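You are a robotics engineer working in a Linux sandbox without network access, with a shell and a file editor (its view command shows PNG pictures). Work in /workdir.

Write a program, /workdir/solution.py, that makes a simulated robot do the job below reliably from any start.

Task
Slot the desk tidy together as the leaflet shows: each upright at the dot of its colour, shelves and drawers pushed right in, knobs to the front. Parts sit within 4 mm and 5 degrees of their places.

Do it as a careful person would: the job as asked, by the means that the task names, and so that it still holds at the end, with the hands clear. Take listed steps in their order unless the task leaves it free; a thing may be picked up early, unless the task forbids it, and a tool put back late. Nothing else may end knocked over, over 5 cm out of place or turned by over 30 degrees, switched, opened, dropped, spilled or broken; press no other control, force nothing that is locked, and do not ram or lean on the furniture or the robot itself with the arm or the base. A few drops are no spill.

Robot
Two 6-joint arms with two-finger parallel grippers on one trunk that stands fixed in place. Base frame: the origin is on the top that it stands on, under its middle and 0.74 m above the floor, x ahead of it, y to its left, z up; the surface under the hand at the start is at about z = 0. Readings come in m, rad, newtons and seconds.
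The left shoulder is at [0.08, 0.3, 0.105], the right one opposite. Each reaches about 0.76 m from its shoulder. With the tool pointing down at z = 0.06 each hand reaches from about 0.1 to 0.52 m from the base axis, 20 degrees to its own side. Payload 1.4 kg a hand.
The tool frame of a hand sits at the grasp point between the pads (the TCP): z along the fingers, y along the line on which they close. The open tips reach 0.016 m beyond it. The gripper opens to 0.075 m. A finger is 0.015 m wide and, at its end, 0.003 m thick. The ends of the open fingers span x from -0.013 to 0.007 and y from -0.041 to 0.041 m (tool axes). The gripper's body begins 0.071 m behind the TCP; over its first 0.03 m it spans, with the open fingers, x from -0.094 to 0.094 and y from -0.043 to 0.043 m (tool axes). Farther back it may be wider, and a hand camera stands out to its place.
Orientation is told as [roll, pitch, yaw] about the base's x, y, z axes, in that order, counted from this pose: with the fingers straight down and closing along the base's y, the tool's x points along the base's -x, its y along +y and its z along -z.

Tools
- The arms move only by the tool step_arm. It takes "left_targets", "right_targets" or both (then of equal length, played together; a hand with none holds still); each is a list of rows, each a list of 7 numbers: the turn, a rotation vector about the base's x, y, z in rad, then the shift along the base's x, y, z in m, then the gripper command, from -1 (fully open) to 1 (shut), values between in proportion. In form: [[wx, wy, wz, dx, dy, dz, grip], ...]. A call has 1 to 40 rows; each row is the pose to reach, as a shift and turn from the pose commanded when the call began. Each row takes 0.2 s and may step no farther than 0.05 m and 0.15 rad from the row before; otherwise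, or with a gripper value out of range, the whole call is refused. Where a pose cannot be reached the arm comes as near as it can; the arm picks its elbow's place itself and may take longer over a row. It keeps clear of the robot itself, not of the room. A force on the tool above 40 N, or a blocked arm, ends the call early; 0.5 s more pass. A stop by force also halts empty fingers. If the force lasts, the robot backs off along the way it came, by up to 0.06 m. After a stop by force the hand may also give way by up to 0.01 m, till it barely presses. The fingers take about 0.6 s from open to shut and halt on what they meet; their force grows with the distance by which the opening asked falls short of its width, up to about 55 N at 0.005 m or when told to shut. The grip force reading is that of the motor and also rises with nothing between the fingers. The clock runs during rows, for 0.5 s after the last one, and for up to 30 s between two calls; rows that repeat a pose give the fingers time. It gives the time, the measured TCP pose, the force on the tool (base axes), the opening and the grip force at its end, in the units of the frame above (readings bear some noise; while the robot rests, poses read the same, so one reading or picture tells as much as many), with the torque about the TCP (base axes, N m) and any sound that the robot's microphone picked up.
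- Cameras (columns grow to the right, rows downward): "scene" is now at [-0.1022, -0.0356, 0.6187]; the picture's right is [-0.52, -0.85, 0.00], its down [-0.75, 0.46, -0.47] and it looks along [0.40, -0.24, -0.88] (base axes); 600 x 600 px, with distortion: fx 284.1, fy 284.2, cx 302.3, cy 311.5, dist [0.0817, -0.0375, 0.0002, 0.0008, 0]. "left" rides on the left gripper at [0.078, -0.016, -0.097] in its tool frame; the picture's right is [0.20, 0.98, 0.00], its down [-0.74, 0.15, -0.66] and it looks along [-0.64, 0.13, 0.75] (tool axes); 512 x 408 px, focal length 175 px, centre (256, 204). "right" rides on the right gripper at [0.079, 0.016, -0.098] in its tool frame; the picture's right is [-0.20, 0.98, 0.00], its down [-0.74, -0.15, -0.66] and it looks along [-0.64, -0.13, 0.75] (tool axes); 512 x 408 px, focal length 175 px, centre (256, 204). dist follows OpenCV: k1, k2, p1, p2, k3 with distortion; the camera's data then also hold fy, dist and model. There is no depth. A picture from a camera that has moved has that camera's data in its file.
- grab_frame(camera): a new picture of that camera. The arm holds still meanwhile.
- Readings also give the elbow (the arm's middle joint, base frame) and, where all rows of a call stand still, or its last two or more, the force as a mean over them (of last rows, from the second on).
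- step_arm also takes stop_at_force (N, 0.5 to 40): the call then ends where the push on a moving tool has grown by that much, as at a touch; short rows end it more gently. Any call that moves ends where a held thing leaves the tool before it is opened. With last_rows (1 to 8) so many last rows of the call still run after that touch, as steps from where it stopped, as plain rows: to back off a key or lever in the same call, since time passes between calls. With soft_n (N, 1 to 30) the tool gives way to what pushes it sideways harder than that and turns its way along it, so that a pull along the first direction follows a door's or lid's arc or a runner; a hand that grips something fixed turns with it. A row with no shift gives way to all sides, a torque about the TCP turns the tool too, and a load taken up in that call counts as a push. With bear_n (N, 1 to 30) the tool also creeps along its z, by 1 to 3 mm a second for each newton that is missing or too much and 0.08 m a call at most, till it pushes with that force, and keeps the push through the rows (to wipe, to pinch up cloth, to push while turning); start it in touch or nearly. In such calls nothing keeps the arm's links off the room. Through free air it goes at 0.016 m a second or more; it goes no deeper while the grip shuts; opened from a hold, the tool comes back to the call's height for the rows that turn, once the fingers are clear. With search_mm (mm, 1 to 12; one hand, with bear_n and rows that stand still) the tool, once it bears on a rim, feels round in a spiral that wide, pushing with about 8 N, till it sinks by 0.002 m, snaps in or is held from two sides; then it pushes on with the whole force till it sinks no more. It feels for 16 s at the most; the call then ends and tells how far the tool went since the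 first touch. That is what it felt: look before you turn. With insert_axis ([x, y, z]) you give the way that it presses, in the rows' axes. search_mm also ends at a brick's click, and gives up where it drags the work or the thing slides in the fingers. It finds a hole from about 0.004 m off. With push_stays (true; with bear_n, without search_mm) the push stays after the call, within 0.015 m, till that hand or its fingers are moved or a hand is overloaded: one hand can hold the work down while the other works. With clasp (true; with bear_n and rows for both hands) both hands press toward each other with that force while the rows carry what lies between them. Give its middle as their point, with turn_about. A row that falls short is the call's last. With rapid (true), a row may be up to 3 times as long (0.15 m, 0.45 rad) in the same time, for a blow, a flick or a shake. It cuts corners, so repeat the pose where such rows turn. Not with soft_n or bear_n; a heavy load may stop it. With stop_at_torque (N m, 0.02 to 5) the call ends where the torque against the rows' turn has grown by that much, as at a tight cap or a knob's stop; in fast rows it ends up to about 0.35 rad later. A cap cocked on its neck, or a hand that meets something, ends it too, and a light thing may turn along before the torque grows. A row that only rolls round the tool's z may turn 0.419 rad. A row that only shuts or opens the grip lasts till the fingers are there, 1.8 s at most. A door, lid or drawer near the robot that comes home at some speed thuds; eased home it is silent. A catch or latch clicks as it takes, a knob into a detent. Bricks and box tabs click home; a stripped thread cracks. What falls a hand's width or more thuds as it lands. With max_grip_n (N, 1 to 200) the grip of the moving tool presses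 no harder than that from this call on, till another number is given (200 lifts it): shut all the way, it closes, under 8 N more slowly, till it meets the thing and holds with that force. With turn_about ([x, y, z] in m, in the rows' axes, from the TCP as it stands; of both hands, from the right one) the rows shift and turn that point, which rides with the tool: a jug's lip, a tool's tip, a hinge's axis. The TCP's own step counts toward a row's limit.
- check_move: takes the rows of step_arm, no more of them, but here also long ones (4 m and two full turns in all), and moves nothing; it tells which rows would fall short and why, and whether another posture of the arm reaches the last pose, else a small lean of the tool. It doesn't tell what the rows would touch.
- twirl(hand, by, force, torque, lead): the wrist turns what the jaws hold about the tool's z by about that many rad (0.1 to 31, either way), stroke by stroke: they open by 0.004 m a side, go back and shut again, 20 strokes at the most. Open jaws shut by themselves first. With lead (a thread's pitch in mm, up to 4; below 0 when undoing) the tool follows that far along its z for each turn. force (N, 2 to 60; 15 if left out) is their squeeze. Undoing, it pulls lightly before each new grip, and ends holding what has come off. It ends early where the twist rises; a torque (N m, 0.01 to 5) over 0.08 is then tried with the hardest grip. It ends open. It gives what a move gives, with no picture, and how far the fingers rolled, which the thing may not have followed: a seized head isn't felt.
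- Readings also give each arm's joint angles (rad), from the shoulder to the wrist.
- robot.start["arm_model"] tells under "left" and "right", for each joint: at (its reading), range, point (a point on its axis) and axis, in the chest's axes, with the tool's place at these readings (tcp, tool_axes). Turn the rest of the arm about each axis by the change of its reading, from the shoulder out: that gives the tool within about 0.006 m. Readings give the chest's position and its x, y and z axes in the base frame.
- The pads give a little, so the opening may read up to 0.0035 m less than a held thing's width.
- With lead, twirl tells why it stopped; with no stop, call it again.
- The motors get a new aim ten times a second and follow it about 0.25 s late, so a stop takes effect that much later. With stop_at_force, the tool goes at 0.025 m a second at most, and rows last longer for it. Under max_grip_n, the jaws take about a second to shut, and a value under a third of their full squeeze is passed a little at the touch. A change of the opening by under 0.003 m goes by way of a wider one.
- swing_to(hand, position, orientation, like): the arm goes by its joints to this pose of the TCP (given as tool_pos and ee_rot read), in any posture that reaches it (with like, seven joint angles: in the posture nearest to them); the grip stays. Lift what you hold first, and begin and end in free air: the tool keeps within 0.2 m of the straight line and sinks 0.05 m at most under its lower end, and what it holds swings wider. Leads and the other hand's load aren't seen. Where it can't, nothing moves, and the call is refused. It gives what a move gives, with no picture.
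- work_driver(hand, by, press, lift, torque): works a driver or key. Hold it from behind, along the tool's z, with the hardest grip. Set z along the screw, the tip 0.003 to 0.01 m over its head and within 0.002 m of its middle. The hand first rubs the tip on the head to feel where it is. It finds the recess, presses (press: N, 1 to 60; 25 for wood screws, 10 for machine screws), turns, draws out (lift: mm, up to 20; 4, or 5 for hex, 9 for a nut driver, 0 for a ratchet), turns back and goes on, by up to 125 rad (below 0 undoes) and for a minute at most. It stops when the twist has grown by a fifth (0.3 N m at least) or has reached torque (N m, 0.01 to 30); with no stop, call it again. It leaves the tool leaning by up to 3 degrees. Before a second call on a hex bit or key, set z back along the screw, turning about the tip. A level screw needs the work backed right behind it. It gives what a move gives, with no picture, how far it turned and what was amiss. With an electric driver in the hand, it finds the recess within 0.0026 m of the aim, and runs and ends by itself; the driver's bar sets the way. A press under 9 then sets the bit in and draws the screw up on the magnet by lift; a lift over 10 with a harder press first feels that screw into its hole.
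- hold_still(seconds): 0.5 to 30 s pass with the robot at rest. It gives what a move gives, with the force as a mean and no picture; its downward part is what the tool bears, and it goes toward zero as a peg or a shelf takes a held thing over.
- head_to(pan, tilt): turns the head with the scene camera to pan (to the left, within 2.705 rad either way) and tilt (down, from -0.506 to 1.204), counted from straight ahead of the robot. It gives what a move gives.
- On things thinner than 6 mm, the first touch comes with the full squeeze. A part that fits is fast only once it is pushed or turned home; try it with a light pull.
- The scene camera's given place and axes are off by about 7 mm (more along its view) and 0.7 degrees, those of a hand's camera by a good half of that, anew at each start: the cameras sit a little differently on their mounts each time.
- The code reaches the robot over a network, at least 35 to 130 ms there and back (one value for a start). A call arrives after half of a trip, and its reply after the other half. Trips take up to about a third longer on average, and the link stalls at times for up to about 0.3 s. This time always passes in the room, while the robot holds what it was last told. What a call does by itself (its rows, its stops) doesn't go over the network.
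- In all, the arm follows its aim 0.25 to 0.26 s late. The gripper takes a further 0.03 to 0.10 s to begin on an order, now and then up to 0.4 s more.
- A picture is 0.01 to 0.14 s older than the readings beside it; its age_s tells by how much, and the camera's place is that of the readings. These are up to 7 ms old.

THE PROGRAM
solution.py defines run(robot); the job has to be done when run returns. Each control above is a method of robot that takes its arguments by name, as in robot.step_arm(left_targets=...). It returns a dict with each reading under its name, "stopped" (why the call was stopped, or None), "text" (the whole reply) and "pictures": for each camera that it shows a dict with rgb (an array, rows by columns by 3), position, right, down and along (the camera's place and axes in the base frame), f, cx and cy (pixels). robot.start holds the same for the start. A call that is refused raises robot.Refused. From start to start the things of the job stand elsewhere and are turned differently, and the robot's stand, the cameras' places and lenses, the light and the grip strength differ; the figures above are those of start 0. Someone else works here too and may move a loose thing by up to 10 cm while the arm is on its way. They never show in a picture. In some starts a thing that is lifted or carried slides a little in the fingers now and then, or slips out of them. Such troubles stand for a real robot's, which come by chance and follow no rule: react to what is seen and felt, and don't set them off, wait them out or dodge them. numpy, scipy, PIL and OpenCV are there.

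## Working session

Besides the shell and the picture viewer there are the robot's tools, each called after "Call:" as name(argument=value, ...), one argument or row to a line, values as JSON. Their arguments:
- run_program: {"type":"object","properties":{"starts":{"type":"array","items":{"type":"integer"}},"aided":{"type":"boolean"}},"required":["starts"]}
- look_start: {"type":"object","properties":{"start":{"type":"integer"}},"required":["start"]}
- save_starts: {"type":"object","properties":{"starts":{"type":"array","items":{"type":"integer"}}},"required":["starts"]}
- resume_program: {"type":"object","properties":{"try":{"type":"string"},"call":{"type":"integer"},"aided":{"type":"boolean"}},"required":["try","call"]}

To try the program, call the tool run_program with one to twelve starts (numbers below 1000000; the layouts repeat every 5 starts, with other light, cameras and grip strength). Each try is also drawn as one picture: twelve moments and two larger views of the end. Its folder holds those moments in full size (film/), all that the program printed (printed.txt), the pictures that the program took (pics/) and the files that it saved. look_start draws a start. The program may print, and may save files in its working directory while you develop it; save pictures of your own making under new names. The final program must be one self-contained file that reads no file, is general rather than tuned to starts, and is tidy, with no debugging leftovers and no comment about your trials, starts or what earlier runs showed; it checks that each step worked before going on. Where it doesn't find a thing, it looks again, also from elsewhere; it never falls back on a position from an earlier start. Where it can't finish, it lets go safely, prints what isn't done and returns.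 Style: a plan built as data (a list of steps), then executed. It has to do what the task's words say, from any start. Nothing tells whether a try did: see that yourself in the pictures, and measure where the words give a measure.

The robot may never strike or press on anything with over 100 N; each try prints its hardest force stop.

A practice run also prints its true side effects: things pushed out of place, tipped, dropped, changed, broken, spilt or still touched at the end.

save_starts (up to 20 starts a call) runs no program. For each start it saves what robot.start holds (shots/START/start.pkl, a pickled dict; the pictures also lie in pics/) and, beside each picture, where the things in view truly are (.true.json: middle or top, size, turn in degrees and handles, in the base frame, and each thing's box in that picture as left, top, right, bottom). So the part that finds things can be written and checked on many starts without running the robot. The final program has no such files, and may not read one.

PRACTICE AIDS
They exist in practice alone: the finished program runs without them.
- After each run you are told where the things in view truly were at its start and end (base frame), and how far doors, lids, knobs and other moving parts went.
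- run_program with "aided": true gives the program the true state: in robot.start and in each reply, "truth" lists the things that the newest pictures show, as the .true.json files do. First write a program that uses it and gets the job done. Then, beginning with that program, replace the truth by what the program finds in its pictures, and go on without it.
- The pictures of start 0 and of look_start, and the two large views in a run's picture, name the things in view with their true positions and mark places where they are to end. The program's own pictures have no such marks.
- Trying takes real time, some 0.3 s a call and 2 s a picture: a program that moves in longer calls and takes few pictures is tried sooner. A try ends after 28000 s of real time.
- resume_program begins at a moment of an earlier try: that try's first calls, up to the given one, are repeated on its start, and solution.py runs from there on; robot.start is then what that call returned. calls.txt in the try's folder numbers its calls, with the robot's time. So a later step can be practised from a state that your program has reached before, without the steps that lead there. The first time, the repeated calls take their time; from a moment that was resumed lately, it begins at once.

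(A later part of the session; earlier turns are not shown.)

```bash
cd /workdir && wc -l src/*.py dev/prelude.py dev/e4.py && cat dev/build.sh dev/stubs.sh dev/rnd.sh dev/rs.sh dev/e4.py dev/prelude.py
```

```text
   104 src/a_geom.py
   194 src/b_shape.py
    93 src/c_parts.py
   333 src/d_vision.py
   119 src/e_kin.py
   183 src/f_room.py
   199 src/g_arm.py
   297 src/h_bench.py
    62 src/i_survey.py
   117 src/j_kinds.py
   289 src/k_choose.py
   157 src/l_handle.py
   312 src/m_tuck.py
    94 src/n_run.py
    58 dev/prelude.py
    15 dev/e4.py
  2626 total
#!/bin/bash
cd /workdir; cat src/[a-y]_*.py dev/prelude.py "$@" > solution.py
#!/bin/bash
cd /workdir/dev
echo "${STARTS:-0 6 2 3 4}" | tr ' ' '\n' | OMP_NUM_THREADS=1 OPENBLAS_NUM_THREADS=1 xargs -P2 -I{} sh -c "python3 stub.py {} $* > /tmp/s{}.txt 2>&1"
for n in ${STARTS:-0 6 2 3 4}; do echo "--- $n: poses tried $(grep -c 'base pose' /tmp/s$n.txt)"; grep "base pose" /tmp/s$n.txt | tail -1 | cut -c1-170; grep -E "Stopped|cpu|Error|File|together|route failed" /tmp/s$n.txt | cut -c1-150 | tail -5; done
#!/bin/bash
# rnd.sh first last : whole job, kinematic, on random layouts
export OMP_NUM_THREADS=1 OPENBLAS_NUM_THREADS=1 RND=1; mkdir -p /tmp/r; cd /workdir/dev; cp ../solution.py /tmp/r/solution.py; export SOL=/tmp/r/solution.py
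for s in ${SEEDS:-$(seq $1 $2)}; do if [ $((s%4)) = 0 ]; then echo 0 $s -0.4; elif [ $((s%8)) = 1 ]; then echo 3 $s -0.2; elif [ $((s%16)) = 7 ]; then echo 3 $s 0.15; else echo 3 $s 0; fi; done | xargs -P${P:-2} -L1 sh -c 'python3 stub.py $0 $1 $2 > /tmp/r/$1.txt 2>&1'
#!/bin/bash
n=0; for f in $(find /tmp/r -name '*.txt' -newer /tmp/r/solution.py | sort -V); do r=$(grep -E 'Stopped|together|Error' $f | tail -1 | cut -c1-110); n=$((n+1)); case "$r" in *together*) ;; *) echo "$(basename $f .txt) $r";; esac; done; echo "of $n"
PEEK = False
def peek(t, tag, play=None):
    a = t.hold.arm; F = t.mouth[:3, :3].T @ a.force * t.signs; m = t.measured; seen = ''
    if PEEK and play != 0:
        with supposing(t.bench):
            view = a.look(); b = t.bench; r = b.base
            fit = Fit(view, b.group(r, r.pose), freedom(view.pose, 2, 0.6), b.strangers(r), 8)
            r.seat = fit.motion @ r.pose
            refit_held(b, t.hold, view); seen = t.measured
    debug(f'  > {tag:8s}', m, 'F', F.round(1), 'seen', seen)
_run = run
def run(robot):
    try: _run(robot)
    finally: save_log()
def peek_push(b, a, step, depth): debug('  > nudge', round(depth, 1), ((b.base.pose @ step.mouth)[:3, :3].T @ a.force).round(1))
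import pickle, sys
np.set_printoptions(precision=2, suppress=True, linewidth=170)
LOG = []
def tw(T):
    t = pose_twist(T); return np.round(np.r_[t[:3] / MM, t[3:] / DEG], 2)
NOW = [0]
DEBUG = open('debug.txt', 'w', buffering=1) if __name__ != '__main__' and 'STUB' not in globals() else None
np.set_printoptions(legacy='1.25')
def debug(*a): print(f'{NOW[0]:6.1f}', *a, file=DEBUG)
NAMES = {}
def keep(tag, view, bodies, others, fit=None):
    if not hasattr(view, 'kept'): view.kept = cv2.imencode('.jpg', view.rgb.round().astype(np.uint8), [cv2.IMWRITE_JPEG_QUALITY, 96])[1]
    LOG.append(dict(tag=tag, t=NOW[0], rgb=view.kept, focal=view.focal, centre=view.centre, dist=view.dist, read=view.read, pose=view.pose.copy(), blind=np.packbits(view.blind),
        bodies=[(NAMES.get(id(s)), p) for s, p in bodies], others=[(NAMES.get(id(s)), p) for s, p in others], motion=None if fit is None else fit.motion, quality=None if fit is None else fit.quality))
TRACE = []
def trace(a):
    r = a.reply; h = a.hand; NOW[0] = r['t']
    if r['stopped'] or 'reach' in r['text'] or 'sound' in r['text'] or 'heard' in r['text']: debug('NOTE', r['stopped'], [l for l in r['text'].split('\n') if not l.startswith(('left_', 'right_', 'chest', 'head', 't:'))])
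    TRACE.append(dict(hand=h, t=r['t'], aim=a.aim.copy(), reading=a.joints.copy(), way=a.way.copy(), force=a.force.copy(), torque=np.array(r[h + '_torque']), q=np.array(r[h + '_joint angles']), pos=np.array(r[h+'_tool_pos']), text=r['text'][-300:]))
def which_layout(robot):
    L = robot.start.get('truth', [dict(name='desk tidy base', centre=(0.247, 0.114))])
    while isinstance(L, dict): L = L.get('things') or L.get('scene') or sum((v if isinstance(v, list) else [] for v in L.values()), [])
    c = [t['centre'] for t in L if t['name'] == 'desk tidy base'][0]
    return int(np.argmin([np.hypot(c[0] - x, c[1] - y) for x, y, _ in LAYOUTS['base']]))
def save_log():
    pickle.dump(TRACE, open('trace.pkl', 'wb'))
    pickle.dump(LOG, open('log.pkl', 'wb'))
TRUE = {'desk tidy base': 'base', 'long board holder': 'long holder', 'short board holder': 'short holder', 'desk tidy leaflet': 'leaflet',
        'pink mini drawer': 'pink drawer', 'green mini drawer': 'mint drawer', 'purple mini drawer': 'purple drawer'}
LAYOUTS = {'base': [(0.257,-0.309,-95),(0.297,0.102,-74),(0.248,0.089,-84),(0.247,0.114,-91),(0.259,0.105,-112)],
 'long holder': [(0.42,-0.063,-93),(0.387,0.402,-89),(0.416,0.364,-94),(0.421,0.387,-90),(0.386,0.404,-75)],
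 'short holder': [(0.327,-0.526,-90),(0.318,-0.13,-65),(0.2,-0.143,-88),(0.235,-0.119,-73),(0.146,-0.13,-68)],
 'shelf rest': [(0.171,-0.009,-65),(0.194,0.38,-69),(0.24,0.366,-85),(0.223,0.405,-77),(0.192,0.385,-101)],
 'pink drawer': [(0.18,-0.607,-117),(0.205,-0.274,-92),(0.224,-0.276,-92),(0.22,-0.269,-87),(0.237,-0.275,-94)],
 'mint drawer': [(0.194,-0.76,-120),(0.276,-0.393,-54),(0.199,-0.367,-89),(0.197,-0.368,-118),(0.254,-0.379,-55)],
 'purple drawer': [(0.452,-0.693,-85),(0.416,-0.303,-103),(0.362,-0.252,-83),(0.405,-0.18,-102),(0.48,-0.176,-73)]}
def set_layout(b, n):
    T = b.things
    NAMES.update({id(t.shape): k for k, t in T.items()})
    for k, v in LAYOUTS.items():
        T[k].put(None, on_table(v[n][0], v[n][1], v[n][2] * DEG) @ shift(y=0.006 * ('drawer' in k)))
    for c, x in (('green', -57), ('red', -19), ('blue', 19), ('yellow', 57)): T[c + ' upright'].put(T['short holder'], shift(x * MM))
_kit = unpacked_kit
def unpacked_kit():
    things = _kit(); NAMES.update({id(t.shape): k for k, t in things.items()}); return things

def checkpoint(b, number):
    if 'STUB' in globals(): return ''
    name = lambda c: None if c is None else getattr(c, 'name', None) or c.hand
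    state = dict(number=number, t=NOW[0], things={k: (name(t.carrier), t.seat, t.place) for k, t in b.things.items()}, fitted={PLAN.index(s): p.name for s, p in b.fitted.items()}, doubt=b.doubt.matrix, head=(b.head.read, b.head.fix),
                 arms=[{k: v for k, v in vars(a).items() if k not in ('robot', 'link', 'told', 'reply')} for a in b.arms], links=[vars(a.link) for a in b.arms])
    pickle.dump(state, open(f'state{number}.pkl', 'wb')); return ''
def restore(b, state):
    owners = {**b.things, **{a.hand: a for a in b.arms}, None: None}
    for k, (c, seat, place) in state['things'].items(): t = b.things[k]; t.carrier, t.seat, t.place = owners[c], seat, place
    b.fitted = {PLAN[k]: b.things[p] for k, p in state['fitted'].items()}
    b.doubt.matrix = state['doubt']; b.head.read, b.head.fix = state['head']
    for a, v, l in zip(b.arms, state['arms'], state['links']): vars(a).update(v); vars(a.link).update(l)
```

```bash
cd /workdir && cat src/a_geom.py src/b_shape.py src/c_parts.py
```

```text
from contextlib import contextmanager, suppress
from dataclasses import dataclass, replace
from functools import cache, cached_property, partial
from itertools import cycle, islice, permutations, product

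import cv2
import numpy as np
from scipy.spatial import ConvexHull
from scipy.spatial.transform import Rotation

MM = 0.001
DEG = np.pi / 180
HANDS = ("left", "right")
X, Y, Z = np.eye(3)


# ---------------------------------------------------------------- poses

def turn(vector):
    """Rotation matrix of a rotation vector."""
    return cv2.Rodrigues(np.array(vector, float))[0]


def turn_vector(matrix):
    """Rotation vector of a rotation matrix."""
    return Rotation.from_matrix(matrix[:3, :3]).as_rotvec()


def frame(rotation=None, origin=(0, 0, 0)):
    pose = np.eye(4)
    if rotation is not None:
        pose[:3, :3] = rotation
    pose[:3, 3] = origin
    return pose


def shift(x=0.0, y=0.0, z=0.0):
    return frame(None, (x, y, z))


def spin(x=0.0, y=0.0, z=0.0):
    return frame(turn((x, y, z)))


def inverse(pose):
    return frame(pose[:3, :3].T, -pose[:3, :3].T @ pose[:3, 3])


def apply(pose, points):
    return np.asarray(points) @ pose[:3, :3].T + pose[:3, 3]


def twist_pose(twist):
    """Pose of six numbers: shift, then rotation vector."""
    return frame(turn(twist[3:]), twist[:3])


def pose_twist(pose):
    return np.r_[pose[:3, 3], turn_vector(pose)]


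def at(x=0.0, y=0.0, z=0.0):
    """A shift given in mm."""
    return shift(x * MM, y * MM, z * MM)


def on_table(x, y, yaw):
    return frame(turn((0, 0, yaw)), (x, y, 0))


def heading(pose):
    return np.arctan2(pose[1, 0], pose[0, 0])


def flattened(pose):
    return on_table(*pose[:2, 3], heading(pose))


def apart(first, last):
    """How far two poses are from each other, with a turn counted as the way of a point 0.1 m out."""
    return norm(last[:3, 3] - first[:3, 3]) + 0.1 * norm(turn_vector(inverse(first) @ last))


def between(first, last, share):
    """The pose a share of the way along the straight line from first to last."""
    rotation = turn(share * turn_vector(last[:3, :3] @ first[:3, :3].T)) @ first[:3, :3]
    return frame(rotation, first[:3, 3] + share * (last[:3, 3] - first[:3, 3]))


def grid(*axes):
    """All combinations of the values of some axes, one to a row."""
    return np.stack(np.meshgrid(*axes, indexing="ij"), axis=-1).reshape(-1, len(axes))


def norm(vectors):
    return np.linalg.norm(vectors, axis=-1)


def cross(a, b):
    return np.stack([a[..., 1] * b[..., 2] - a[..., 2] * b[..., 1],
                     a[..., 2] * b[..., 0] - a[..., 0] * b[..., 2],
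                     a[..., 0] * b[..., 1] - a[..., 1] * b[..., 0]], axis=-1)


# ---------------------------------------------------------------- solid models

PAINTS = {
    "white": (200, 200, 198), "table": (132, 97, 67), "pine": (170, 142, 98), "board": (83, 130, 160),
    "red": (192, 80, 77), "yellow": (205, 172, 77), "green": (82, 146, 94), "blue": (70, 100, 166),
    "pink": (185, 114, 128), "mint": (116, 160, 120), "purple": (130, 110, 162)}
PAINT_INDEX = {name: index for index, name in enumerate(PAINTS)}
PAINT_RGB = np.array(list(PAINTS.values()), float)


class Prism:
    """An outline (mm) drawn out along one axis; the outline's coordinates are the other two axes."""

    def __init__(self, outline, axis, low, high, paint="white"):
        outline = np.array(outline, float) * MM
        following = np.roll(outline, -1, axis=0)
        if np.sum(outline[:, 0] * following[:, 1] - outline[:, 1] * following[:, 0]) < 0:
            outline = outline[::-1]
        self.corner = outline
        self.side = np.roll(outline, -1, axis=0) - outline
        self.outward = self.side[:, ::-1] * (1, -1) / norm(self.side)[:, None]
        self.axis, self.plane = axis, [k for k in range(3) if k != axis]
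        self.low, self.high = sorted((low * MM, high * MM))
        self.paint = PAINT_INDEX[paint]
        self.bounds = np.array([self.lift(outline.min(0), self.low), self.lift(outline.max(0), self.high)])

    def lift(self, flat, level):
        points = np.zeros(np.shape(flat)[:-1] + (3,))
        points[..., self.plane] = flat
        points[..., self.axis] = level
        return points

    def encloses(self, flat):
        above = flat[:, 1:] - self.corner[:, 1]
        spans = (above < 0) != (above < self.side[:, 1])
        edge = self.corner[:, 0] + above * self.side[:, 0] / (self.side[:, 1] + 1e-12)
        return np.sum(spans & (flat[:, :1] < edge), axis=1) % 2 == 1

    def contains(self, points):
        level = points[:, self.axis]
        return (level > self.low) & (level < self.high) & self.encloses(points[:, self.plane])

    def cast(self, eye, rays):
        """Ray parameter of the first hit (inf for none) and the normal there."""
        reach, normal = np.full(len(rays), np.inf), np.zeros((len(rays), 3))
        slabs = (self.bounds[:, None] - eye) / (rays + 1e-12)
        near = np.flatnonzero(np.maximum(slabs.min(0).max(1), 0) <= slabs.max(0).min(1))
        if len(near) == 0:
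            return reach, normal
        flat, rise, start = rays[near][:, self.plane], rays[near, self.axis] + 1e-12, eye[self.plane]
        facing = flat @ self.outward.T
        t = np.sum((self.corner - start) * self.outward, axis=1) / np.minimum(facing, -1e-12)
        along = (t * (flat @ self.side.T) + np.sum((start - self.corner) * self.side, axis=1))
        level = eye[self.axis] + t * rise[:, None]
        t[(facing >= 0) | (t < 0) | (along < 0) | (along > np.sum(self.side ** 2, axis=1))
          | (level < self.low) | (level > self.high)] = np.inf
        wall = t.min(1)
        cap = (np.where(rise > 0, self.low, self.high) - eye[self.axis]) / rise
        cap[(cap < 0) | ~self.encloses(start + cap[:, None] * flat)] = np.inf
        reach[near] = np.minimum(wall, cap)
        normal[near] = np.where((cap < wall)[:, None], self.lift(0 * flat, -np.sign(rise)),
                                self.lift(self.outward[t.argmin(1)], 0))
        return reach, normal

    def edges(self):
        for level in (self.low, self.high):
            yield from zip(self.lift(self.corner, level), self.lift(self.corner + self.side, level))
        sharp = self.corner[np.sum(self.outward * np.roll(self.outward, 1, axis=0), axis=1) < 0.8]
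        yield from zip(self.lift(sharp, self.low), self.lift(sharp, self.high))


def rectangle(u0, u1, v0, v1):
    return [(u0, v0), (u1, v0), (u1, v1), (u0, v1)]


def circle(u, v, radius, sides=12):
    angle = (np.arange(sides) + 0.5) * 2 * np.pi / sides
    radius = radius * 2 / (1 + np.cos(np.pi / sides))
    return np.c_[u + radius * np.cos(angle), v + radius * np.sin(angle)]


def mirrored(half):
    """A whole outline from its right half."""
    return list(half) + [(-u, v) for u, v in reversed(half) if u]


def band(outline, axis, low, high):
    """The piece of an outline that lies between two levels of one coordinate."""
    outline = list(np.array(outline, float))
    for level, sign in ((low, 1), (high, -1)):
        kept = []
        for first, last in zip(outline, outline[1:] + outline[:1]):
            a, b = sign * (first[axis] - level), sign * (last[axis] - level)
            kept += [first] * int(a >= 0) + ([first + (last - first) * a / (a - b)] if a * b < 0 else [])
        outline = kept
    return outline


def block(x0, x1, y0, y1, z0, z1, paint="white"):
    return Prism(rectangle(x0, x1, y0, y1), 2, z0, z1, paint)


def spot(outline, axis, level, paint):
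    return Prism(outline, axis, level - 0.03, level + 0.03, paint)


class Hull:
    """The convex wrapping of some corners."""

    def __init__(self, corners):
        wrap = ConvexHull(corners)
        self.corners, self.facets = corners[wrap.vertices], corners[wrap.simplices]
        self.planes = np.unique(wrap.equations.round(5), axis=0)
        self.bounds = np.array([corners.min(0), corners.max(0)])

    def distance(self, points):
        return (points @ self.planes[:, :3].T + self.planes[:, 3]).max(-1)

    @cache
    def dots(self, spacing):
        """The corners, and points strewn over the surface."""
        share = np.array([(i, j, 24 - i - j) for i in range(25) for j in range(25 - i)]) / 24
        points = np.r_[self.corners, (share @ self.facets).reshape(-1, 3)]
        first = np.unique(np.floor(points / spacing + 0.37), axis=0, return_index=True)[1]
        return points[np.union1d(first, np.arange(len(self.corners)))]


class Shape:
    """Prisms and thin painted marks on them, with points strung along all their real edges."""

    SPACING = 2.5 * MM

    def __init__(self, solids, marks=()):
        self.solids, self.prisms = list(solids), list(solids) + list(marks)
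        points, tangents = self.string(edge for solid in self.solids for edge in solid.edges())
        real = self.is_crease(points, tangents)
        points, tangents = points[real], tangents[real]
        for mark in marks:
            level = (mark.low + mark.high) / 2
            rim = self.string(zip(mark.lift(mark.corner, level), mark.lift(mark.corner + mark.side, level)))
            points, tangents = np.r_[points, rim[0]], np.r_[tangents, rim[1]]
        unique = np.sort(np.unique(np.round(points / (0.6 * MM)), axis=0, return_index=True)[1])
        self.points, self.tangents = points[unique], tangents[unique]
        self.hull = Hull(np.concatenate([solid.lift(solid.corner, level) for solid in self.solids
                                         for level in (solid.low, solid.high)]))
        self.bounds, self.middle = self.hull.bounds, self.hull.bounds.mean(0)

    def string(self, edges):
        points, tangents = [], []
        for first, last in edges:
            length = norm(last - first)
            count = max(1, round(length / self.SPACING))
            points.append(first + np.outer((np.arange(count) + 0.5) / count, last - first))
            tangents.append(np.tile((last - first) / length, (count, 1)))
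        return np.concatenate(points), np.concatenate(tangents)

    def contains(self, points):
        return np.any([solid.contains(points) for solid in self.solids], axis=0)

    def is_crease(self, points, tangents):
        first = cross(tangents, np.array([0.36, 0.48, 0.8]))
        first /= norm(first)[:, None]
        second = cross(tangents, first)
        filled = sum(self.contains(points + 0.1 * MM * (np.cos(angle) * first + np.sin(angle) * second))
                     .astype(int) for angle in (np.arange(12) + 0.3) * np.pi / 6)
        return (filled > 0) & (filled < 12) & (filled != 6)


class Wires(Shape):
    """Bare lines (mm) that hide nothing."""

    def __init__(self, lines):
        lines = [np.array(line, float) * MM for line in lines]
        self.points, self.tangents = self.string(edge for line in lines for edge in zip(line, line[1:]))
        self.prisms, self.bounds = [], np.zeros((2, 3))


def cast(bodies, eye, rays):
    """First hits of rays on (shape, pose) pairs: ray parameter, normal, paint and the body's index."""
    reach, normal = np.full(len(rays), np.inf), np.zeros((len(rays), 3))
    paint, owner = np.full(len(rays), -1), np.full(len(rays), -1)
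    for index, (shape, pose) in enumerate(bodies):
        local_eye, local = apply(inverse(pose), eye), rays @ pose[:3, :3]
        slabs = (shape.bounds[:, None] + [[[-MM]], [[MM]]] - local_eye) / (local + 1e-12)
        near = np.flatnonzero(np.maximum(slabs.min(0).max(1), 0) <= slabs.max(0).min(1))
        for prism in shape.prisms if len(near) else ():
            t, n = prism.cast(local_eye, local[near])
            closer = t < reach[near]
            hit = near[closer]
            reach[hit], normal[hit] = t[closer], n[closer] @ pose[:3, :3].T
            paint[hit], owner[hit] = prism.paint, index
    return reach, normal, paint, owner


# ---------------------------------------------------------------- the kit, in mm
# Each part's own frame is turned as it stands in the tidy: x to the right, y to the back, z up.

SLOT_X = {"red": -96.5, "yellow": -36.5, "green": 36.5, "blue": 96.5}
SHELF_LEVELS = (57.5, 102.0)
PANEL_Y, RAIL_Y, BOARD_Y = -39.3, 25.0, 45.3


def base_shape():
    edges = [-111] + [x + side for x in SLOT_X.values() for side in (-4.75, 4.75)] + [111]
    solids = [block(-105, 105, -50, 50, 0, 5), block(-111, 111, -58, -36.2, 0, 20),
              block(-111, 111, 30.2, 42.1, 0, 20), block(-111, 111, 48.6, 58, 0, 20),
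              block(-111, -80.2, 42.1, 48.6, 0, 20), block(80.2, 111, 42.1, 48.6, 0, 20)]
    solids += [block(left, right, -36.2, 30.2, 0, 20) for left, right in zip(edges[::2], edges[1::2])]
    return Shape(solids, [spot(circle(x, -52.6, 4.3), 2, 20, colour) for colour, x in SLOT_X.items()])


def upright_shape(colour, left, right):
    """left and right tell the grooves of each face: "panel", or the number of shelves."""
    profile = [(-36, 7), (-35, 6), (29, 6), (30, 7), (30, 20), (42, 20), (42, 148), (28.3, 148), (28.3, 134), (21.7, 134),
               (21.7, 148), (0, 148), (-16, 142.5), (-48, 117), (-48, 20), (-36, 20)]
    solids = [Prism(profile, 0, -1.5, 1.5)]
    for side, grooves in ((-1, left), (1, right)):
        if grooves == "panel":
            axis, cuts = 0, [PANEL_Y - 3.3, PANEL_Y + 3.3]
        else:
            axis, cuts = 1, [level + rise for level in SHELF_LEVELS[:grooves] for rise in (0, 6.6)]
        cuts = [-200] + cuts + [200]
        solids += [Prism(band(profile, axis, low, high), 0, 1.5 * side, 4.5 * side)
                   for low, high in zip(cuts[::2], cuts[1::2])]
    marks = [spot(circle(3, 130, 8.5), 0, side, colour) for side in (-4.5, 4.5)]
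    return Shape(solids, marks + [spot(rectangle(-3.8, 3.8, 0.5, 18), 2, 148, colour)])


def board_shape():
    return Shape([Prism(mirrored([(80, 6), (80, 20), (101, 20), (101, 124)]), 1, -3, 3, "board")])


def rail_shape():
    notch = [(-7.2, 0), (-4.8, 5), (-4.8, 14), (4.8, 14), (4.8, 5), (7.2, 0)]
    outline = [(SLOT_X[colour] + x, z) for colour in ("green", "blue") for x, z in notch]
    outline += [(111, 0), (111, 34), (105, 40)]
    outline += [(26 * np.cos(a), 41 + 26 * np.sin(a)) for a in np.linspace(-0.04, 1.4, 6)]
    return Shape([Prism(mirrored(outline), 1, -3, 3)])


def panel_shape():
    outline = mirrored([(33, 0), (35, 2), (35, 74), (16, 74), (13.5, 68), (7.5, 63.3), (0, 62)])
    return Shape([Prism(outline, 1, -3, 3)], [spot(circle(0, 35, 20, 16), 1, -3, "yellow")])


def shelf_shape():
    return Shape([Prism(mirrored([(26.5, -45), (28.5, -43), (28.5, 43), (26.5, 45)]), 2, 0, 6)])


def drawer_shape(paint):
    solids = [block(-24.5, 24.5, -44, 44, 0, 3, paint), Prism(circle(0, 18, 6.5, 10), 1, -56, -51),
              Prism(circle(0, 18, 3.5, 8), 1, -51, -44)]
    for side in (-1, 1):
        solids += [block(*sorted((21.5 * side, 24.5 * side)), -44, 44, 0, 35, paint),
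                   block(-24.5, 24.5, *sorted((41 * side, 44 * side)), 0, 35, paint)]
    return Shape(solids)


def rest_shape():
    return Shape([block(-125, 125, y - 5, y + 5, 0, 14, "pine") for y in (-22, 22)])


# ---------------------------------------------------------------- the gripper, in mm in the tool's frame

def finger_lines(hand, opening):
    """The edges of the two fingers that stand out in the hand's own camera."""
    lines = []
    for near, (bend, top) in ((True, ((25.2, -53.8), -61.5)), (False, ((22.9, -48.5), -68))):
        outer = [(5.9, 2.7, 15), (5.9, 7.5, -11.7), (5.9, *bend), (5.9, bend[0], top)]
        outer += [(-24, bend[0], top)] * near
        side = -1 if near == (hand == "left") else 1
        lines += [[(x, side * (y + opening / MM / 2), z) for x, y, z in line]
                  for line in (outer, [(-5.3, -0.5, 14.9), (-48.4, 2.1, -32.2)])]
    return lines


def gripper_lumps(opening):
    """Corners of convex lumps that together cover the fingers and the gripper's body."""
    cuts = [(-6, 0, 3, 16), (-30, 1, 7.6, -12), (-66, 3, 25, -50), (-90, 4, 25.5, -68)]
    lumps = []
    for side in (-1, 1):
        rings = [[(x, side * (y + opening / MM / 2), z) for x in (6, back) for y in (inner, outer)]
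                 for back, inner, outer, z in cuts]
        lumps += [lower + upper for lower, upper in zip(rings, rings[1:])]
    lumps.append([(x, y, z) for x in (6, -94) for y in (-48, 48) for z in (-63, -100)])
    lumps.append([(x, y, z) for x in (-14, -74) for y in (-30, 30) for z in (-100, -165)])
    return np.array(lumps) * MM
```

```bash
cd /workdir && dev/build.sh dev/e4.py && (dev/stubs.sh > /tmp/stubs.out 2>&1 &) ; cat src/d_vision.py src/e_kin.py
```

```text
# ---------------------------------------------------------------- pictures

TABLE = np.array([(0.05, -0.93), (0.56, 0.93)])
HEADINGS = np.arange(-84, 90, 12) * DEG


class View:
    """A picture with its lens, and the camera's pose as read and as believed."""

    def __init__(self, picture):
        self.rgb = cv2.GaussianBlur(picture["rgb"].astype(np.float32), (0, 0), 0.5)
        self.focal = np.array([picture["f"], picture.get("fy", picture["f"])])
        self.centre = np.array([picture["cx"], picture["cy"]]) - 0.5
        self.dist = np.array(picture.get("dist", np.zeros(5)), float)
        axes = Rotation.from_matrix(np.c_[picture["right"], picture["down"], picture["along"]])
        self.read = frame(axes.as_matrix(), picture["position"])
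        self.pose = self.read.copy()
        self.size = np.array(self.rgb.shape[1::-1])
        self.blind = np.zeros(self.rgb.shape[:2], bool)

    def pixels(self, points):
        """Where points given in the camera's frame fall in the picture."""
        flat = points[..., :2] / np.maximum(points[..., 2:], 1e-3)
        if self.dist.any():
            k1, k2, p1, p2, _ = self.dist
            x, y = flat[..., 0], flat[..., 1]
            r2 = np.minimum(x * x + y * y, 2.0)
            scale = 1 + k1 * r2 + k2 * r2 * r2
            flat = np.stack([x * scale + 2 * p1 * x * y + p2 * (r2 + 2 * x * x),
                             y * scale + 2 * p2 * x * y + p1 * (r2 + 2 * y * y)], axis=-1)
        return flat * self.focal + self.centre

    def rays(self, pixels):
        """Directions in the camera's frame, with a depth of one."""
        flat = (np.asarray(pixels, float) - self.centre) / self.focal
        if self.dist.any():
            flat = cv2.undistortPoints(flat.reshape(-1, 1, 2), np.eye(3), self.dist).reshape(flat.shape)
        return np.concatenate([flat, np.ones(flat.shape[:-1] + (1,))], axis=-1)

    def shows(self, pixels, border=2):
        inside = np.all((pixels > border) & (pixels < self.size - 1 - border), axis=-1)
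        column, row = np.moveaxis(np.clip(np.round(pixels), 0, self.size - 1).astype(int), -1, 0)
        return inside & ~self.blind[row, column]

    def colours(self, pixels):
        mesh = pixels.reshape(len(pixels), -1, 2).astype(np.float32)
        found = cv2.remap(self.rgb, mesh, None, cv2.INTER_CUBIC, borderMode=cv2.BORDER_REPLICATE)
        return found.reshape(pixels.shape[:-1] + (3,))

    def covered(self, lumps, rim):
        """The pixels that convex lumps (sets of points in the base frame) cover, widened by a rim."""
        mask = np.zeros(self.blind.shape, np.uint8)
        for lump in lumps:
            local = apply(inverse(self.pose), lump)
            if local[:, 2].max() > 0.01:
                pixels = np.clip(self.pixels(local[local[:, 2] > 0.01]), -3000, 3000)
                cv2.fillConvexPoly(mask, cv2.convexHull(pixels.round().astype(np.int32)), 1)
        return cv2.dilate(mask, np.ones((2 * rim + 1,) * 2, np.uint8)) > 0

    @cached_property
    def likeness(self):
        """How much each pixel looks like each paint, with the light judged by the table's wood."""
        tint = np.log(self.rgb + 8)
        wood = (np.diff(tint, axis=2) < -0.15).all(2) & ~self.blind
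        if wood.sum() > 2000:
            tint += np.log(np.add(PAINTS["table"], 8)) - np.median(tint[wood], axis=0)
        likeness = []
        for name, rgb in PAINTS.items():
            miss = tint - np.log(np.add(rgb, 8), dtype=np.float32)
            light = miss.mean(2)
            hue = np.sum((miss - light[..., None]) ** 2, axis=2) / (0.12 if name in SLOT_X else 0.08) ** 2
            likeness.append(np.exp(-0.5 * (hue + ((light - np.clip(light, -1.1, 0.4)) / 0.15) ** 2)))
        return np.stack(likeness, axis=-1)

    def likeness_at(self, points, hidden):
        """The likeness to each paint at points of the base frame; zero where these cannot be seen."""
        local = apply(inverse(self.pose), points)
        pixels = self.pixels(local)
        column, row = np.moveaxis(np.clip(np.round(pixels), 0, self.size - 1).astype(int), -1, 0)
        seen = (local[..., 2] > 0.03) & self.shows(pixels) & ~hidden[row, column]
        return self.likeness[row, column] * seen[..., None]


def sketch(bodies, eye, size=36):
    """The points that an eye sees on some bodies, their paints, and points on the table all round them."""
    corners = np.concatenate([apply(pose, shape.hull.corners) for shape, pose in bodies])
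    shadow = eye + (corners - eye) * eye[2] / np.maximum(eye[2] - corners[:, 2:], 0.2 * eye[2])
    ground = grid(*np.linspace(shadow.min(0) - 0.02, shadow.max(0) + 0.02, size).T[:2], [0.0])
    reach, _, paint, _ = cast(bodies, eye, ground - eye)
    hit = paint >= 0
    near = cv2.dilate(hit.reshape(size, size).astype(np.uint8), np.ones((5, 5))).ravel() > 0
    random = np.random.default_rng(0)
    on, off = (random.permutation(np.flatnonzero(chosen))[:count] for chosen, count in ((hit, 140), (near & ~hit, 90)))
    return eye + (ground - eye)[on] * reach[on, None], paint[on], ground[off]


def colour_votes(likeness, paints, around):
    """How much the likenesses speak for paints at points on a thing, or for bare table at points around it."""
    table = likeness[..., PAINT_INDEX["table"]]
    if around:
        return table - likeness[..., np.setdiff1d(paints, PAINT_INDEX["pine"])].max(-1, initial=0)
    return np.take_along_axis(likeness, np.broadcast_to(paints, table.shape)[..., None], -1)[..., 0] - table


def likely_spots(view, bodies, hidden, area, count):
    """The spots in an area of the table (two corners) at which the colours of rigidly joined bodies show best."""
    cell, pad = 8 * MM, 42
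    xs, ys = (np.arange(round(low / cell) - pad, round(high / cell) + pad) * cell for low, high in zip(*area))
    points, paints, _ = sketch(bodies, np.array([0, -0.25, 0.7]))
    ring = sketch(bodies, 5 * Z)[2]
    levels = np.round(points[:, 2] / 0.012).astype(int)
    planes = {level: view.likeness_at(grid(xs, ys, [0.012 * level]).reshape(len(xs), len(ys), 3), hidden)
              for level in {0, *levels}}
    layers = {key: colour_votes(planes[key[0]], key[1], False) / len(points) for key in set(zip(levels, paints))}
    bare = np.maximum(*(colour_votes(planes[level], paints, True) for level in (0, levels.max())))
    maps = [layers[key] for key in zip(levels, paints)] + [bare / len(ring)] * len(ring)
    score = np.zeros((len(HEADINGS), len(xs) - 2 * pad, len(ys) - 2 * pad), np.float32)
    for total, yaw in zip(score, HEADINGS):
        cells = np.clip(np.round(apply(spin(z=yaw), np.r_[points, ring])[:, :2] / cell).astype(int), -pad, pad) + pad
        for layer, (i, j) in zip(maps, cells):
            total += layer[i:i + total.shape[0], j:j + total.shape[1]]
    score, spots = score.max(0), []
    for _ in range(count):
        i, j = np.unravel_index(score.argmax(), score.shape)
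        spots.append((xs[i + pad], ys[j + pad]))
        score[max(i - 4, 0):i + 5, max(j - 4, 0):j + 5] = -np.inf
    return spots


def likely_places(view, bodies, hidden, area, count):
    """Poses on the table at which the bodies' silhouette best suits the picture, each with its score."""
    moves, places = grid(*[np.arange(-5, 6) * 5 * MM] * 2, [0.0]), []
    for (x, y), yaw in product(likely_spots(view, bodies, hidden, area, 4), HEADINGS):
        place = on_table(x, y, yaw)
        points, paints, ring = sketch([(shape, place @ pose) for shape, pose in bodies], view.pose[:3, 3])
        if len(points) > 20:
            own, bare = (colour_votes(view.likeness_at(dots + moves[:, None], hidden), paints, around).mean(1)
                         for dots, around in ((points, False), (ring, True)))
            score = np.minimum((own + bare) / 2, 1.5 * own)
            places.append((score.max(), shift(*moves[score.argmax()]) @ place))
    return sorted(places, key=lambda entry: -entry[0])[:count]


def evolve(merit, seeds, rounds):
    """The best amounts by some merit, drawn ever closer round the best so far; rounds gives (setting, draws)."""
    random, spread = np.random.default_rng(0), 1.0
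    for setting, draws in rounds:
        tries = seeds[random.integers(len(seeds), size=draws)]
        tries = np.r_[seeds, 0 * seeds[:1], tries + spread * random.normal(size=tries.shape)]
        seeds, spread = tries[np.argsort(-merit(tries, setting))[:12]], spread * 0.42
    return seeds[0]


def likely_bearing(view, groups, twists):
    """The amounts of some twists of the camera with which groups of bodies best suit the picture's colours."""
    points, paints, ring = map(np.concatenate, zip(*[sketch(group, view.pose[:3, 3]) for group in groups]))

    def merit(tries, _):
        own, bare = (colour_votes(view.likeness_at(np.array([apply(screw(-twists @ amounts), dots) for amounts in tries]),
                                                   view.blind), paints, around).sum(1)
                     for dots, around in ((points[::3], False), (ring[::3], True)))
        return own + bare - 0.5 * np.sum(tries ** 2, axis=1)

    paints = paints[::3]
    return evolve(merit, np.zeros((1, twists.shape[1])), [(None, 400)] * 4)


def freedom(pivot, shifts_mm, turns_deg):
    """Twists (columns) for shifts along and turns about the axes of a pivot pose, each one spread large."""
    axes, origin = pivot[:3, :3].T, pivot[:3, 3]
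    twists = np.r_[np.c_[axes, 0 * axes] * MM, np.c_[cross(origin, axes), axes] * DEG]
    spreads = np.r_[np.broadcast_to(shifts_mm, 3), np.broadcast_to(turns_deg, 3)].astype(float)
    return (twists * spreads[:, None])[spreads > 0].T


def screw(twist):
    """The motion that a twist leads to."""
    move, rotation = twist[:3], twist[3:]
    bent = cross(rotation, move)
    return frame(turn(rotation), move + bent / 2 + cross(rotation, bent) / 6)


def unscrew(motion):
    """The twist that leads to a small motion."""
    rotation = turn_vector(motion)
    return np.r_[motion[:3, 3] - cross(rotation, motion[:3, 3]) / 2, rotation]


class Outline:
    """The visible edge points of some bodies in a view, and the picture's edges found across each."""

    def __init__(self, view, bodies, others, reach):
        eye = inverse(view.pose)
        bodies = [(shape, eye @ pose) for shape, pose in bodies]
        scene = bodies + [(shape, eye @ pose) for shape, pose in others]
        points = np.concatenate([apply(pose, shape.points) for shape, pose in bodies])
        tangents = np.concatenate([shape.tangents @ pose[:3, :3].T for shape, pose in bodies])
        pixels = view.pixels(points)
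        along = view.pixels(points + tangents * Shape.SPACING) - pixels
        length = norm(along) + 1e-9
        thinned = np.diff(np.floor(np.cumsum(np.minimum(length / 2.5, 1))), prepend=0) > 0
        keep = np.flatnonzero(thinned & (points[:, 2] > 0.03) & view.shows(pixels))
        keep = keep[(1 - cast(scene, np.zeros(3), points[keep])[0]) * norm(points[keep]) < 0.4 * MM]
        self.view, self.count = view, len(keep)
        self.points, self.pixels = points[keep], pixels[keep]
        along = along[keep] / length[keep, None]
        self.normals = along[:, ::-1] * (1, -1)
        if self.count:
            self.find_edges(along, self.expected_contrast(scene, eye), reach)

    def expected_contrast(self, scene, eye):
        """The change of log colour across each edge; none where the background is unknown."""
        up, height = eye[:3, 2], self.view.pose[2, 3]
        rays = self.view.rays(np.r_[self.pixels + 0.6 * self.normals, self.pixels - 0.6 * self.normals])
        _, normal, paint, _ = cast(scene, np.zeros(3), rays)
        colour = PAINT_RGB[paint] * (0.58 + 0.42 * np.maximum(normal @ up, -0.3))[:, None]
        ground = apply(self.view.pose, rays * (height / np.maximum(-rays @ up, 1e-6))[:, None])
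        on_top = (paint < 0) & np.all((ground[:, :2] > TABLE[0]) & (ground[:, :2] < TABLE[1]), axis=1)
        colour[paint < 0] = np.nan
        colour[on_top] = PAINTS["table"]
        return np.nan_to_num(np.log(colour[:self.count] / colour[self.count:]))

    def find_edges(self, along, contrast, reach):
        steps = np.arange(-reach - 1, reach + 1.01, 0.5)
        lines = self.pixels[:, None] + steps[None, :, None] * self.normals[:, None]
        colour = np.maximum(sum(self.view.colours(lines + k * along[:, None]) for k in (-1, 0, 1)) / 3, 0)
        slope = norm(colour[:, 2:] - colour[:, :-2]) * self.view.shows(lines[:, 1:-1], 0)
        before, peak, after = slope[:, :-2], slope[:, 1:-1], slope[:, 2:]
        place = steps[2:-2] + 0.25 * (after - before) / np.maximum(2 * peak - before - after, 1e-6)
        size = peak * 170 / (colour[:, 2:-2].mean(2) + 35)
        strength = np.where((peak >= before) & (peak > after) & (peak > 3.5), 1 - 150 / (size ** 2 + 150), 0)
        change = np.log((colour[:, 4:] + 8) / (colour[:, :-4] + 8))
        light = contrast.mean(1, keepdims=True)
        hue = norm(contrast - light)[:, None]
        same_hue = np.clip(np.einsum("nsc,nc->ns", change, contrast - light) / (0.2 * hue ** 2 + 1e-9), 0, 1)
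        same_light = (change.sum(2) * light > 0) | (np.abs(light) < np.where(hue > 0.2, 0.6, 0.3))
        strength *= np.where(hue > 0.2, same_hue, 1) * same_light
        best = np.argsort(-strength, axis=1)[:, :2 + reach // 2]
        self.weight = np.clip(np.hypot(hue / 0.45, light / 0.7), 0.2, 1)[:, 0]
        self.strength = np.take_along_axis(strength, best, 1)
        self.offset = np.where(self.strength > 0, np.take_along_axis(place, best, 1), 1e3)

    def travel(self, motion):
        """How far each point goes across its edge, in pixels, if the bodies move so in the camera's frame."""
        return np.sum((self.view.pixels(apply(motion, self.points)) - self.pixels) * self.normals, axis=1)

    def slopes(self, twists):
        return np.stack([self.travel(screw(twist * 0.01)) * 100 for twist in twists.T], axis=1)

    def support(self, travel, width):
        """Each point's best edge: how well it fits, and how far off it lies."""
        miss = self.offset - travel[:, None]
        match = self.strength * np.exp(-0.5 * (miss / width) ** 2)
        best = match.argmax(1)
        rows = np.arange(self.count)
        return match[rows, best], miss[rows, best]

    def search(self, twists, reach, start):
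        """The amounts of the twists that lay the most points on edges."""
        slopes = self.slopes(twists).astype(np.float32)
        steps = np.arange(-reach - 1, reach + 1.01, 0.5)
        rows = (np.arange(self.count) * len(steps)).astype(np.int32)

        def merit(tries, width):
            match = self.strength[:, None] * np.exp(-0.5 * ((self.offset[:, None] - steps[:, None]) / width) ** 2)
            table = (match.max(2) * self.weight[:, None]).ravel()
            cells = np.clip(2 * (tries.astype(np.float32) @ slopes.T + reach + 1) + 0.5, 0, len(steps) - 1)
            score = table[cells.astype(np.int32) + rows].sum(1) / self.weight.sum()
            return score - 0.004 * np.sum((tries + start) ** 2, axis=1)

        return evolve(merit, -start[None], ((2.0, 2500), (1.6, 800), (1.2, 600), (0.9, 500), (0.8, 400)))


class HeldOutline(Outline):
    """The outline of a part in the fingers: its shading is unknown, and its few cross edges tell the most."""

    def expected_contrast(self, scene, eye):
        return np.zeros((self.count, 3))

    def find_edges(self, along, contrast, reach):
        super().find_edges(along, contrast, reach)
        rarity = np.sum((self.normals @ self.normals.T) ** 8, axis=1) ** -0.75
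        self.weight = 0.6 * rarity / rarity.mean()


class ShadedOutline(Outline):
    """The outline of a part in the tidy, where shadows may turn light and dark round."""

    def expected_contrast(self, scene, eye):
        contrast = super().expected_contrast(scene, eye)
        return contrast - 0.5 * contrast.mean(1, keepdims=True)


class Fit:
    """Lays the edges of rigidly joined bodies on those of a picture.

    twists (base frame) tell how the bodies may lie off their given poses. motion is the correction,
    quality the share of the visible outline that was found, and count the number of points on it.
    """

    def __init__(self, view, bodies, twists, others=(), reach=10, traced=Outline):
        eye = inverse(view.pose)
        rotation = eye[:3, :3]
        turns = rotation @ twists[3:]
        local = np.r_[rotation @ twists[:3] + cross(eye[:3, 3], turns.T).T, turns]
        self.amounts = np.zeros(twists.shape[1])
        self.motion, self.quality, self.count = np.eye(4), 0.0, 0
        self.doubt = twists @ twists.T
        for span in ([reach] if reach > 3 else []) + [3, 2]:
            outline = traced(view, [(shape, self.motion @ pose) for shape, pose in bodies], others, span)
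            if outline.count < 12:
                self.quality = 0.0
                return
            step = outline.search(local, span, self.amounts) if span > 3 else 0 * self.amounts
            slopes = outline.slopes(local)
            for width in (1.0, 0.8, 0.6, 0.5) if span > 2 else (0.5, 0.45, 0.4):
                match, miss = outline.support(outline.travel(screw(local @ step)), width)
                weighted = slopes.T * match * outline.weight / 0.6 ** 2
                firmness = weighted @ slopes + np.eye(len(step))
                step = step + np.linalg.solve(firmness, weighted @ np.clip(miss, -3, 3) - self.amounts - step)
            self.amounts = self.amounts + step
            self.motion = screw(twists @ step) @ self.motion
        match, _ = outline.support(outline.travel(screw(local @ step)), 0.8)
        self.outline, self.match, self.count = outline, match, outline.count
        self.quality = np.average(match, weights=outline.weight)
        self.doubt = twists @ np.linalg.solve(firmness, twists.T)

    @property
    def is_likely(self):
        """Whether more of the outline was found than chance gives; a long outline gains less by chance."""
        return self.quality > np.interp(self.count, (400, 800), (0.41, 0.3))


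# ---------------------------------------------------------------- the arm's geometry

JOINT_RANGE = np.array([[-2.583, -1.536, 0.035, -1.536, 0.035, -2.06], [3.019, 2.06, 3.054, 1.536, 3.107, 2.06]])
JOINT_LEVER = np.array([0.4, 0.45, 0.4, 0.28, 0.22, 0.12])
TOOL_DOWN = np.diag([-1.0, 1.0, -1.0])
UPPER_ARM, FOREARM, WRIST_DROP = 0.264, np.array([0.245, 0.0, 0.06]), 0.074
TOOL_FROM_WRIST = np.array([0.044, 0.0, 0.1662])
HAND_WEIGHT_AT = np.array([-0.056, 0.0, -0.107, 1.0])
FRICTION = np.array([3.5, 8.1, 8.4, 11.1, 9.7, 9.5]) * 1e-3
FRICTION_PER_LEVER = np.array([0, 23.5, 23.5, 42, 42, 42]) * 1e-3
STIFFNESS = np.array([80, 80, 80, 10, 10, 10.0])
HOME = np.array([0.02, 0.43, 1.33, 1.39, 1.57, 0.02])
COLUMN = Hull(np.r_[grid((-90, 55), (-55, 55), (-105, 35)), grid([85], (-25, 25), (-105, -5))] * MM)


def about(axis, angles):
    """Rotation matrices about one of the three axes."""
    first, second = (axis + 1) % 3, (axis + 2) % 3
    matrix = np.zeros(np.shape(angles) + (3, 3))
    matrix[..., axis, axis] = 1
    matrix[..., first, first] = matrix[..., second, second] = np.cos(angles)
    matrix[..., second, first] = np.sin(angles)
    matrix[..., first, second] = -np.sin(angles)
    return matrix


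class Linkage:
    """Six joint readings to a tool pose and back, for one or many at a time.

    The joints truly stand off their readings by offsets. The tool's place is read about right in the HOME
    posture all the same, so the foot shifts to make up for them there.
    """

    def __init__(self, hand):
        self.side = 1 if hand == "left" else -1
        self.foot, self.offsets = np.array([0.06, 0.3 * self.side, 0.105]), np.zeros(6)

    @property
    def column(self):
        return COLUMN, shift(*self.foot)

    def correct(self, amounts):
        """Adds to the offsets (six amounts, degrees) and to the tool's misplacement at HOME (three, mm)."""
        before = self.pose(HOME)
        self.offsets = self.offsets + amounts[:6] * DEG
        self.foot = self.foot + (before - self.pose(HOME))[:3, 3] + amounts[6:] * MM

    def corrections(self, joints):
        """How the hand moves for each amount of a correction (columns)."""
        twists, at_home = self.twists(joints), self.twists(HOME)
        twists[:3] -= at_home[:3] + cross(at_home[3:].T, self.pose(HOME)[:3, 3]).T
        return np.c_[twists * DEG, np.eye(6, 3) * MM]

    def unfold(self, joints):
        """The tool's pose, and the places of the shoulder, the elbow and the two wrist joints."""
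        q = np.moveaxis(joints + self.offsets, -1, 0)
        swung = about(2, -self.side * q[0])
        wrist = swung @ about(1, q[1] + q[2] + q[3] - np.pi)
        places = [self.foot + 0.02 * swung[..., 0]]
        places.append(places[-1] + UPPER_ARM * (swung @ about(1, q[1]))[..., 2])
        places.append(places[-1] + swung @ about(1, q[1] + q[2] - np.pi / 2) @ FOREARM)
        places.append(places[-1] - WRIST_DROP * wrist[..., 2])
        pose = np.zeros(q.shape[1:] + (4, 4))
        pose[..., :3, :3] = wrist @ about(0, self.side * (q[4] - np.pi / 2)) @ about(2, self.side * q[5]) @ TOOL_DOWN
        pose[..., :3, 3] = places[-1] + pose[..., :3, :3] @ TOOL_FROM_WRIST
        pose[..., 3, 3] = 1
        return pose, np.stack(places, axis=-2)

    def pose(self, joints):
        return self.unfold(joints)[0]

    def twists(self, joints):
        """How the hand moves for a small turn of each joint (columns)."""
        change = (self.pose(joints + 1e-6 * np.eye(6)) @ inverse(self.pose(joints)) - np.eye(4)) / 1e-6
        return change[:, [0, 1, 2, 2, 0, 1], [3, 3, 3, 1, 2, 0]].T

    def levers(self, joints, point):
        """How a point of the tool moves for a small turn of each joint (columns)."""
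        twists = self.twists(joints)
        return twists[:3] + cross(twists[3:].T, apply(self.pose(joints), point)).T

    def friction(self, joints):
        """By how much each joint's command has to lead it: the more, the more of the arm's weight it bears."""
        poses, places = self.unfold(joints + 1e-6 * np.eye(7, 6))
        heights = poses[:, 2] @ HAND_WEIGHT_AT + 1.1 * places[:, 1, 2]
        return FRICTION + FRICTION_PER_LEVER * np.abs(heights[:6] - heights[6]) / 1e-6

    def joints(self, pose):
        """The joint readings at a pose; not-a-number where the arm is too short."""
        wrist = pose[..., :3, 3] - pose[..., :3, :3] @ TOOL_FROM_WRIST - self.foot
        swing = np.arctan2(wrist[..., 1], wrist[..., 0])
        local = about(2, -swing) @ pose[..., :3, :3] @ TOOL_DOWN
        pitch = np.arctan2(local[..., 0, 2], local[..., 2, 2])
        out = norm(wrist[..., :2]) - 0.02 + WRIST_DROP * np.sin(pitch)
        up = wrist[..., 2] + WRIST_DROP * np.cos(pitch)
        span, lower = np.hypot(out, up), norm(FOREARM)
        with np.errstate(invalid="ignore"):
            shoulder = np.arctan2(out, up) - np.arccos((UPPER_ARM ** 2 + span ** 2 - lower ** 2) / (2 * UPPER_ARM * span))
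            elbow = np.arccos((span ** 2 - UPPER_ARM ** 2 - lower ** 2) / (2 * UPPER_ARM * lower))
        elbow = elbow + np.arctan2(FOREARM[2], FOREARM[0])
        return np.stack([-self.side * swing, shoulder, elbow, pitch + np.pi - shoulder - elbow,
                         np.pi / 2 - self.side * np.arcsin(np.clip(local[..., 1, 2], -1, 1)),
                         self.side * np.arctan2(local[..., 1, 0], local[..., 1, 1])], axis=-1) - self.offsets

    def eased(self, pose, room=0.06):
        """The pose, leaned more or less outward about its tool point, as little as gives the joints some room."""
        outward = (pose[:3, 3] - self.foot) * (1, 1, 0)
        axes = about(2, np.array([0, 40, -40]) * DEG) @ cross(outward, Z) / norm(outward)
        poses = np.array([frame(turn(axis * lean * DEG) @ pose[:3, :3], pose[:3, 3]) for lean in range(21) for axis in axes])
        return poses[np.argmax(np.minimum(leeway(self.joints(poses)), room))]


def leeway(joints):
    """How far the nearest joint is from the end of its travel or the arm from full stretch, in rad."""
    room = np.minimum(joints - JOINT_RANGE[0], JOINT_RANGE[1] - joints)
    room[..., 2] = np.minimum(room[..., 2], joints[..., 2] - 0.5)
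    return np.nan_to_num(room.min(-1), nan=-1.0)
```

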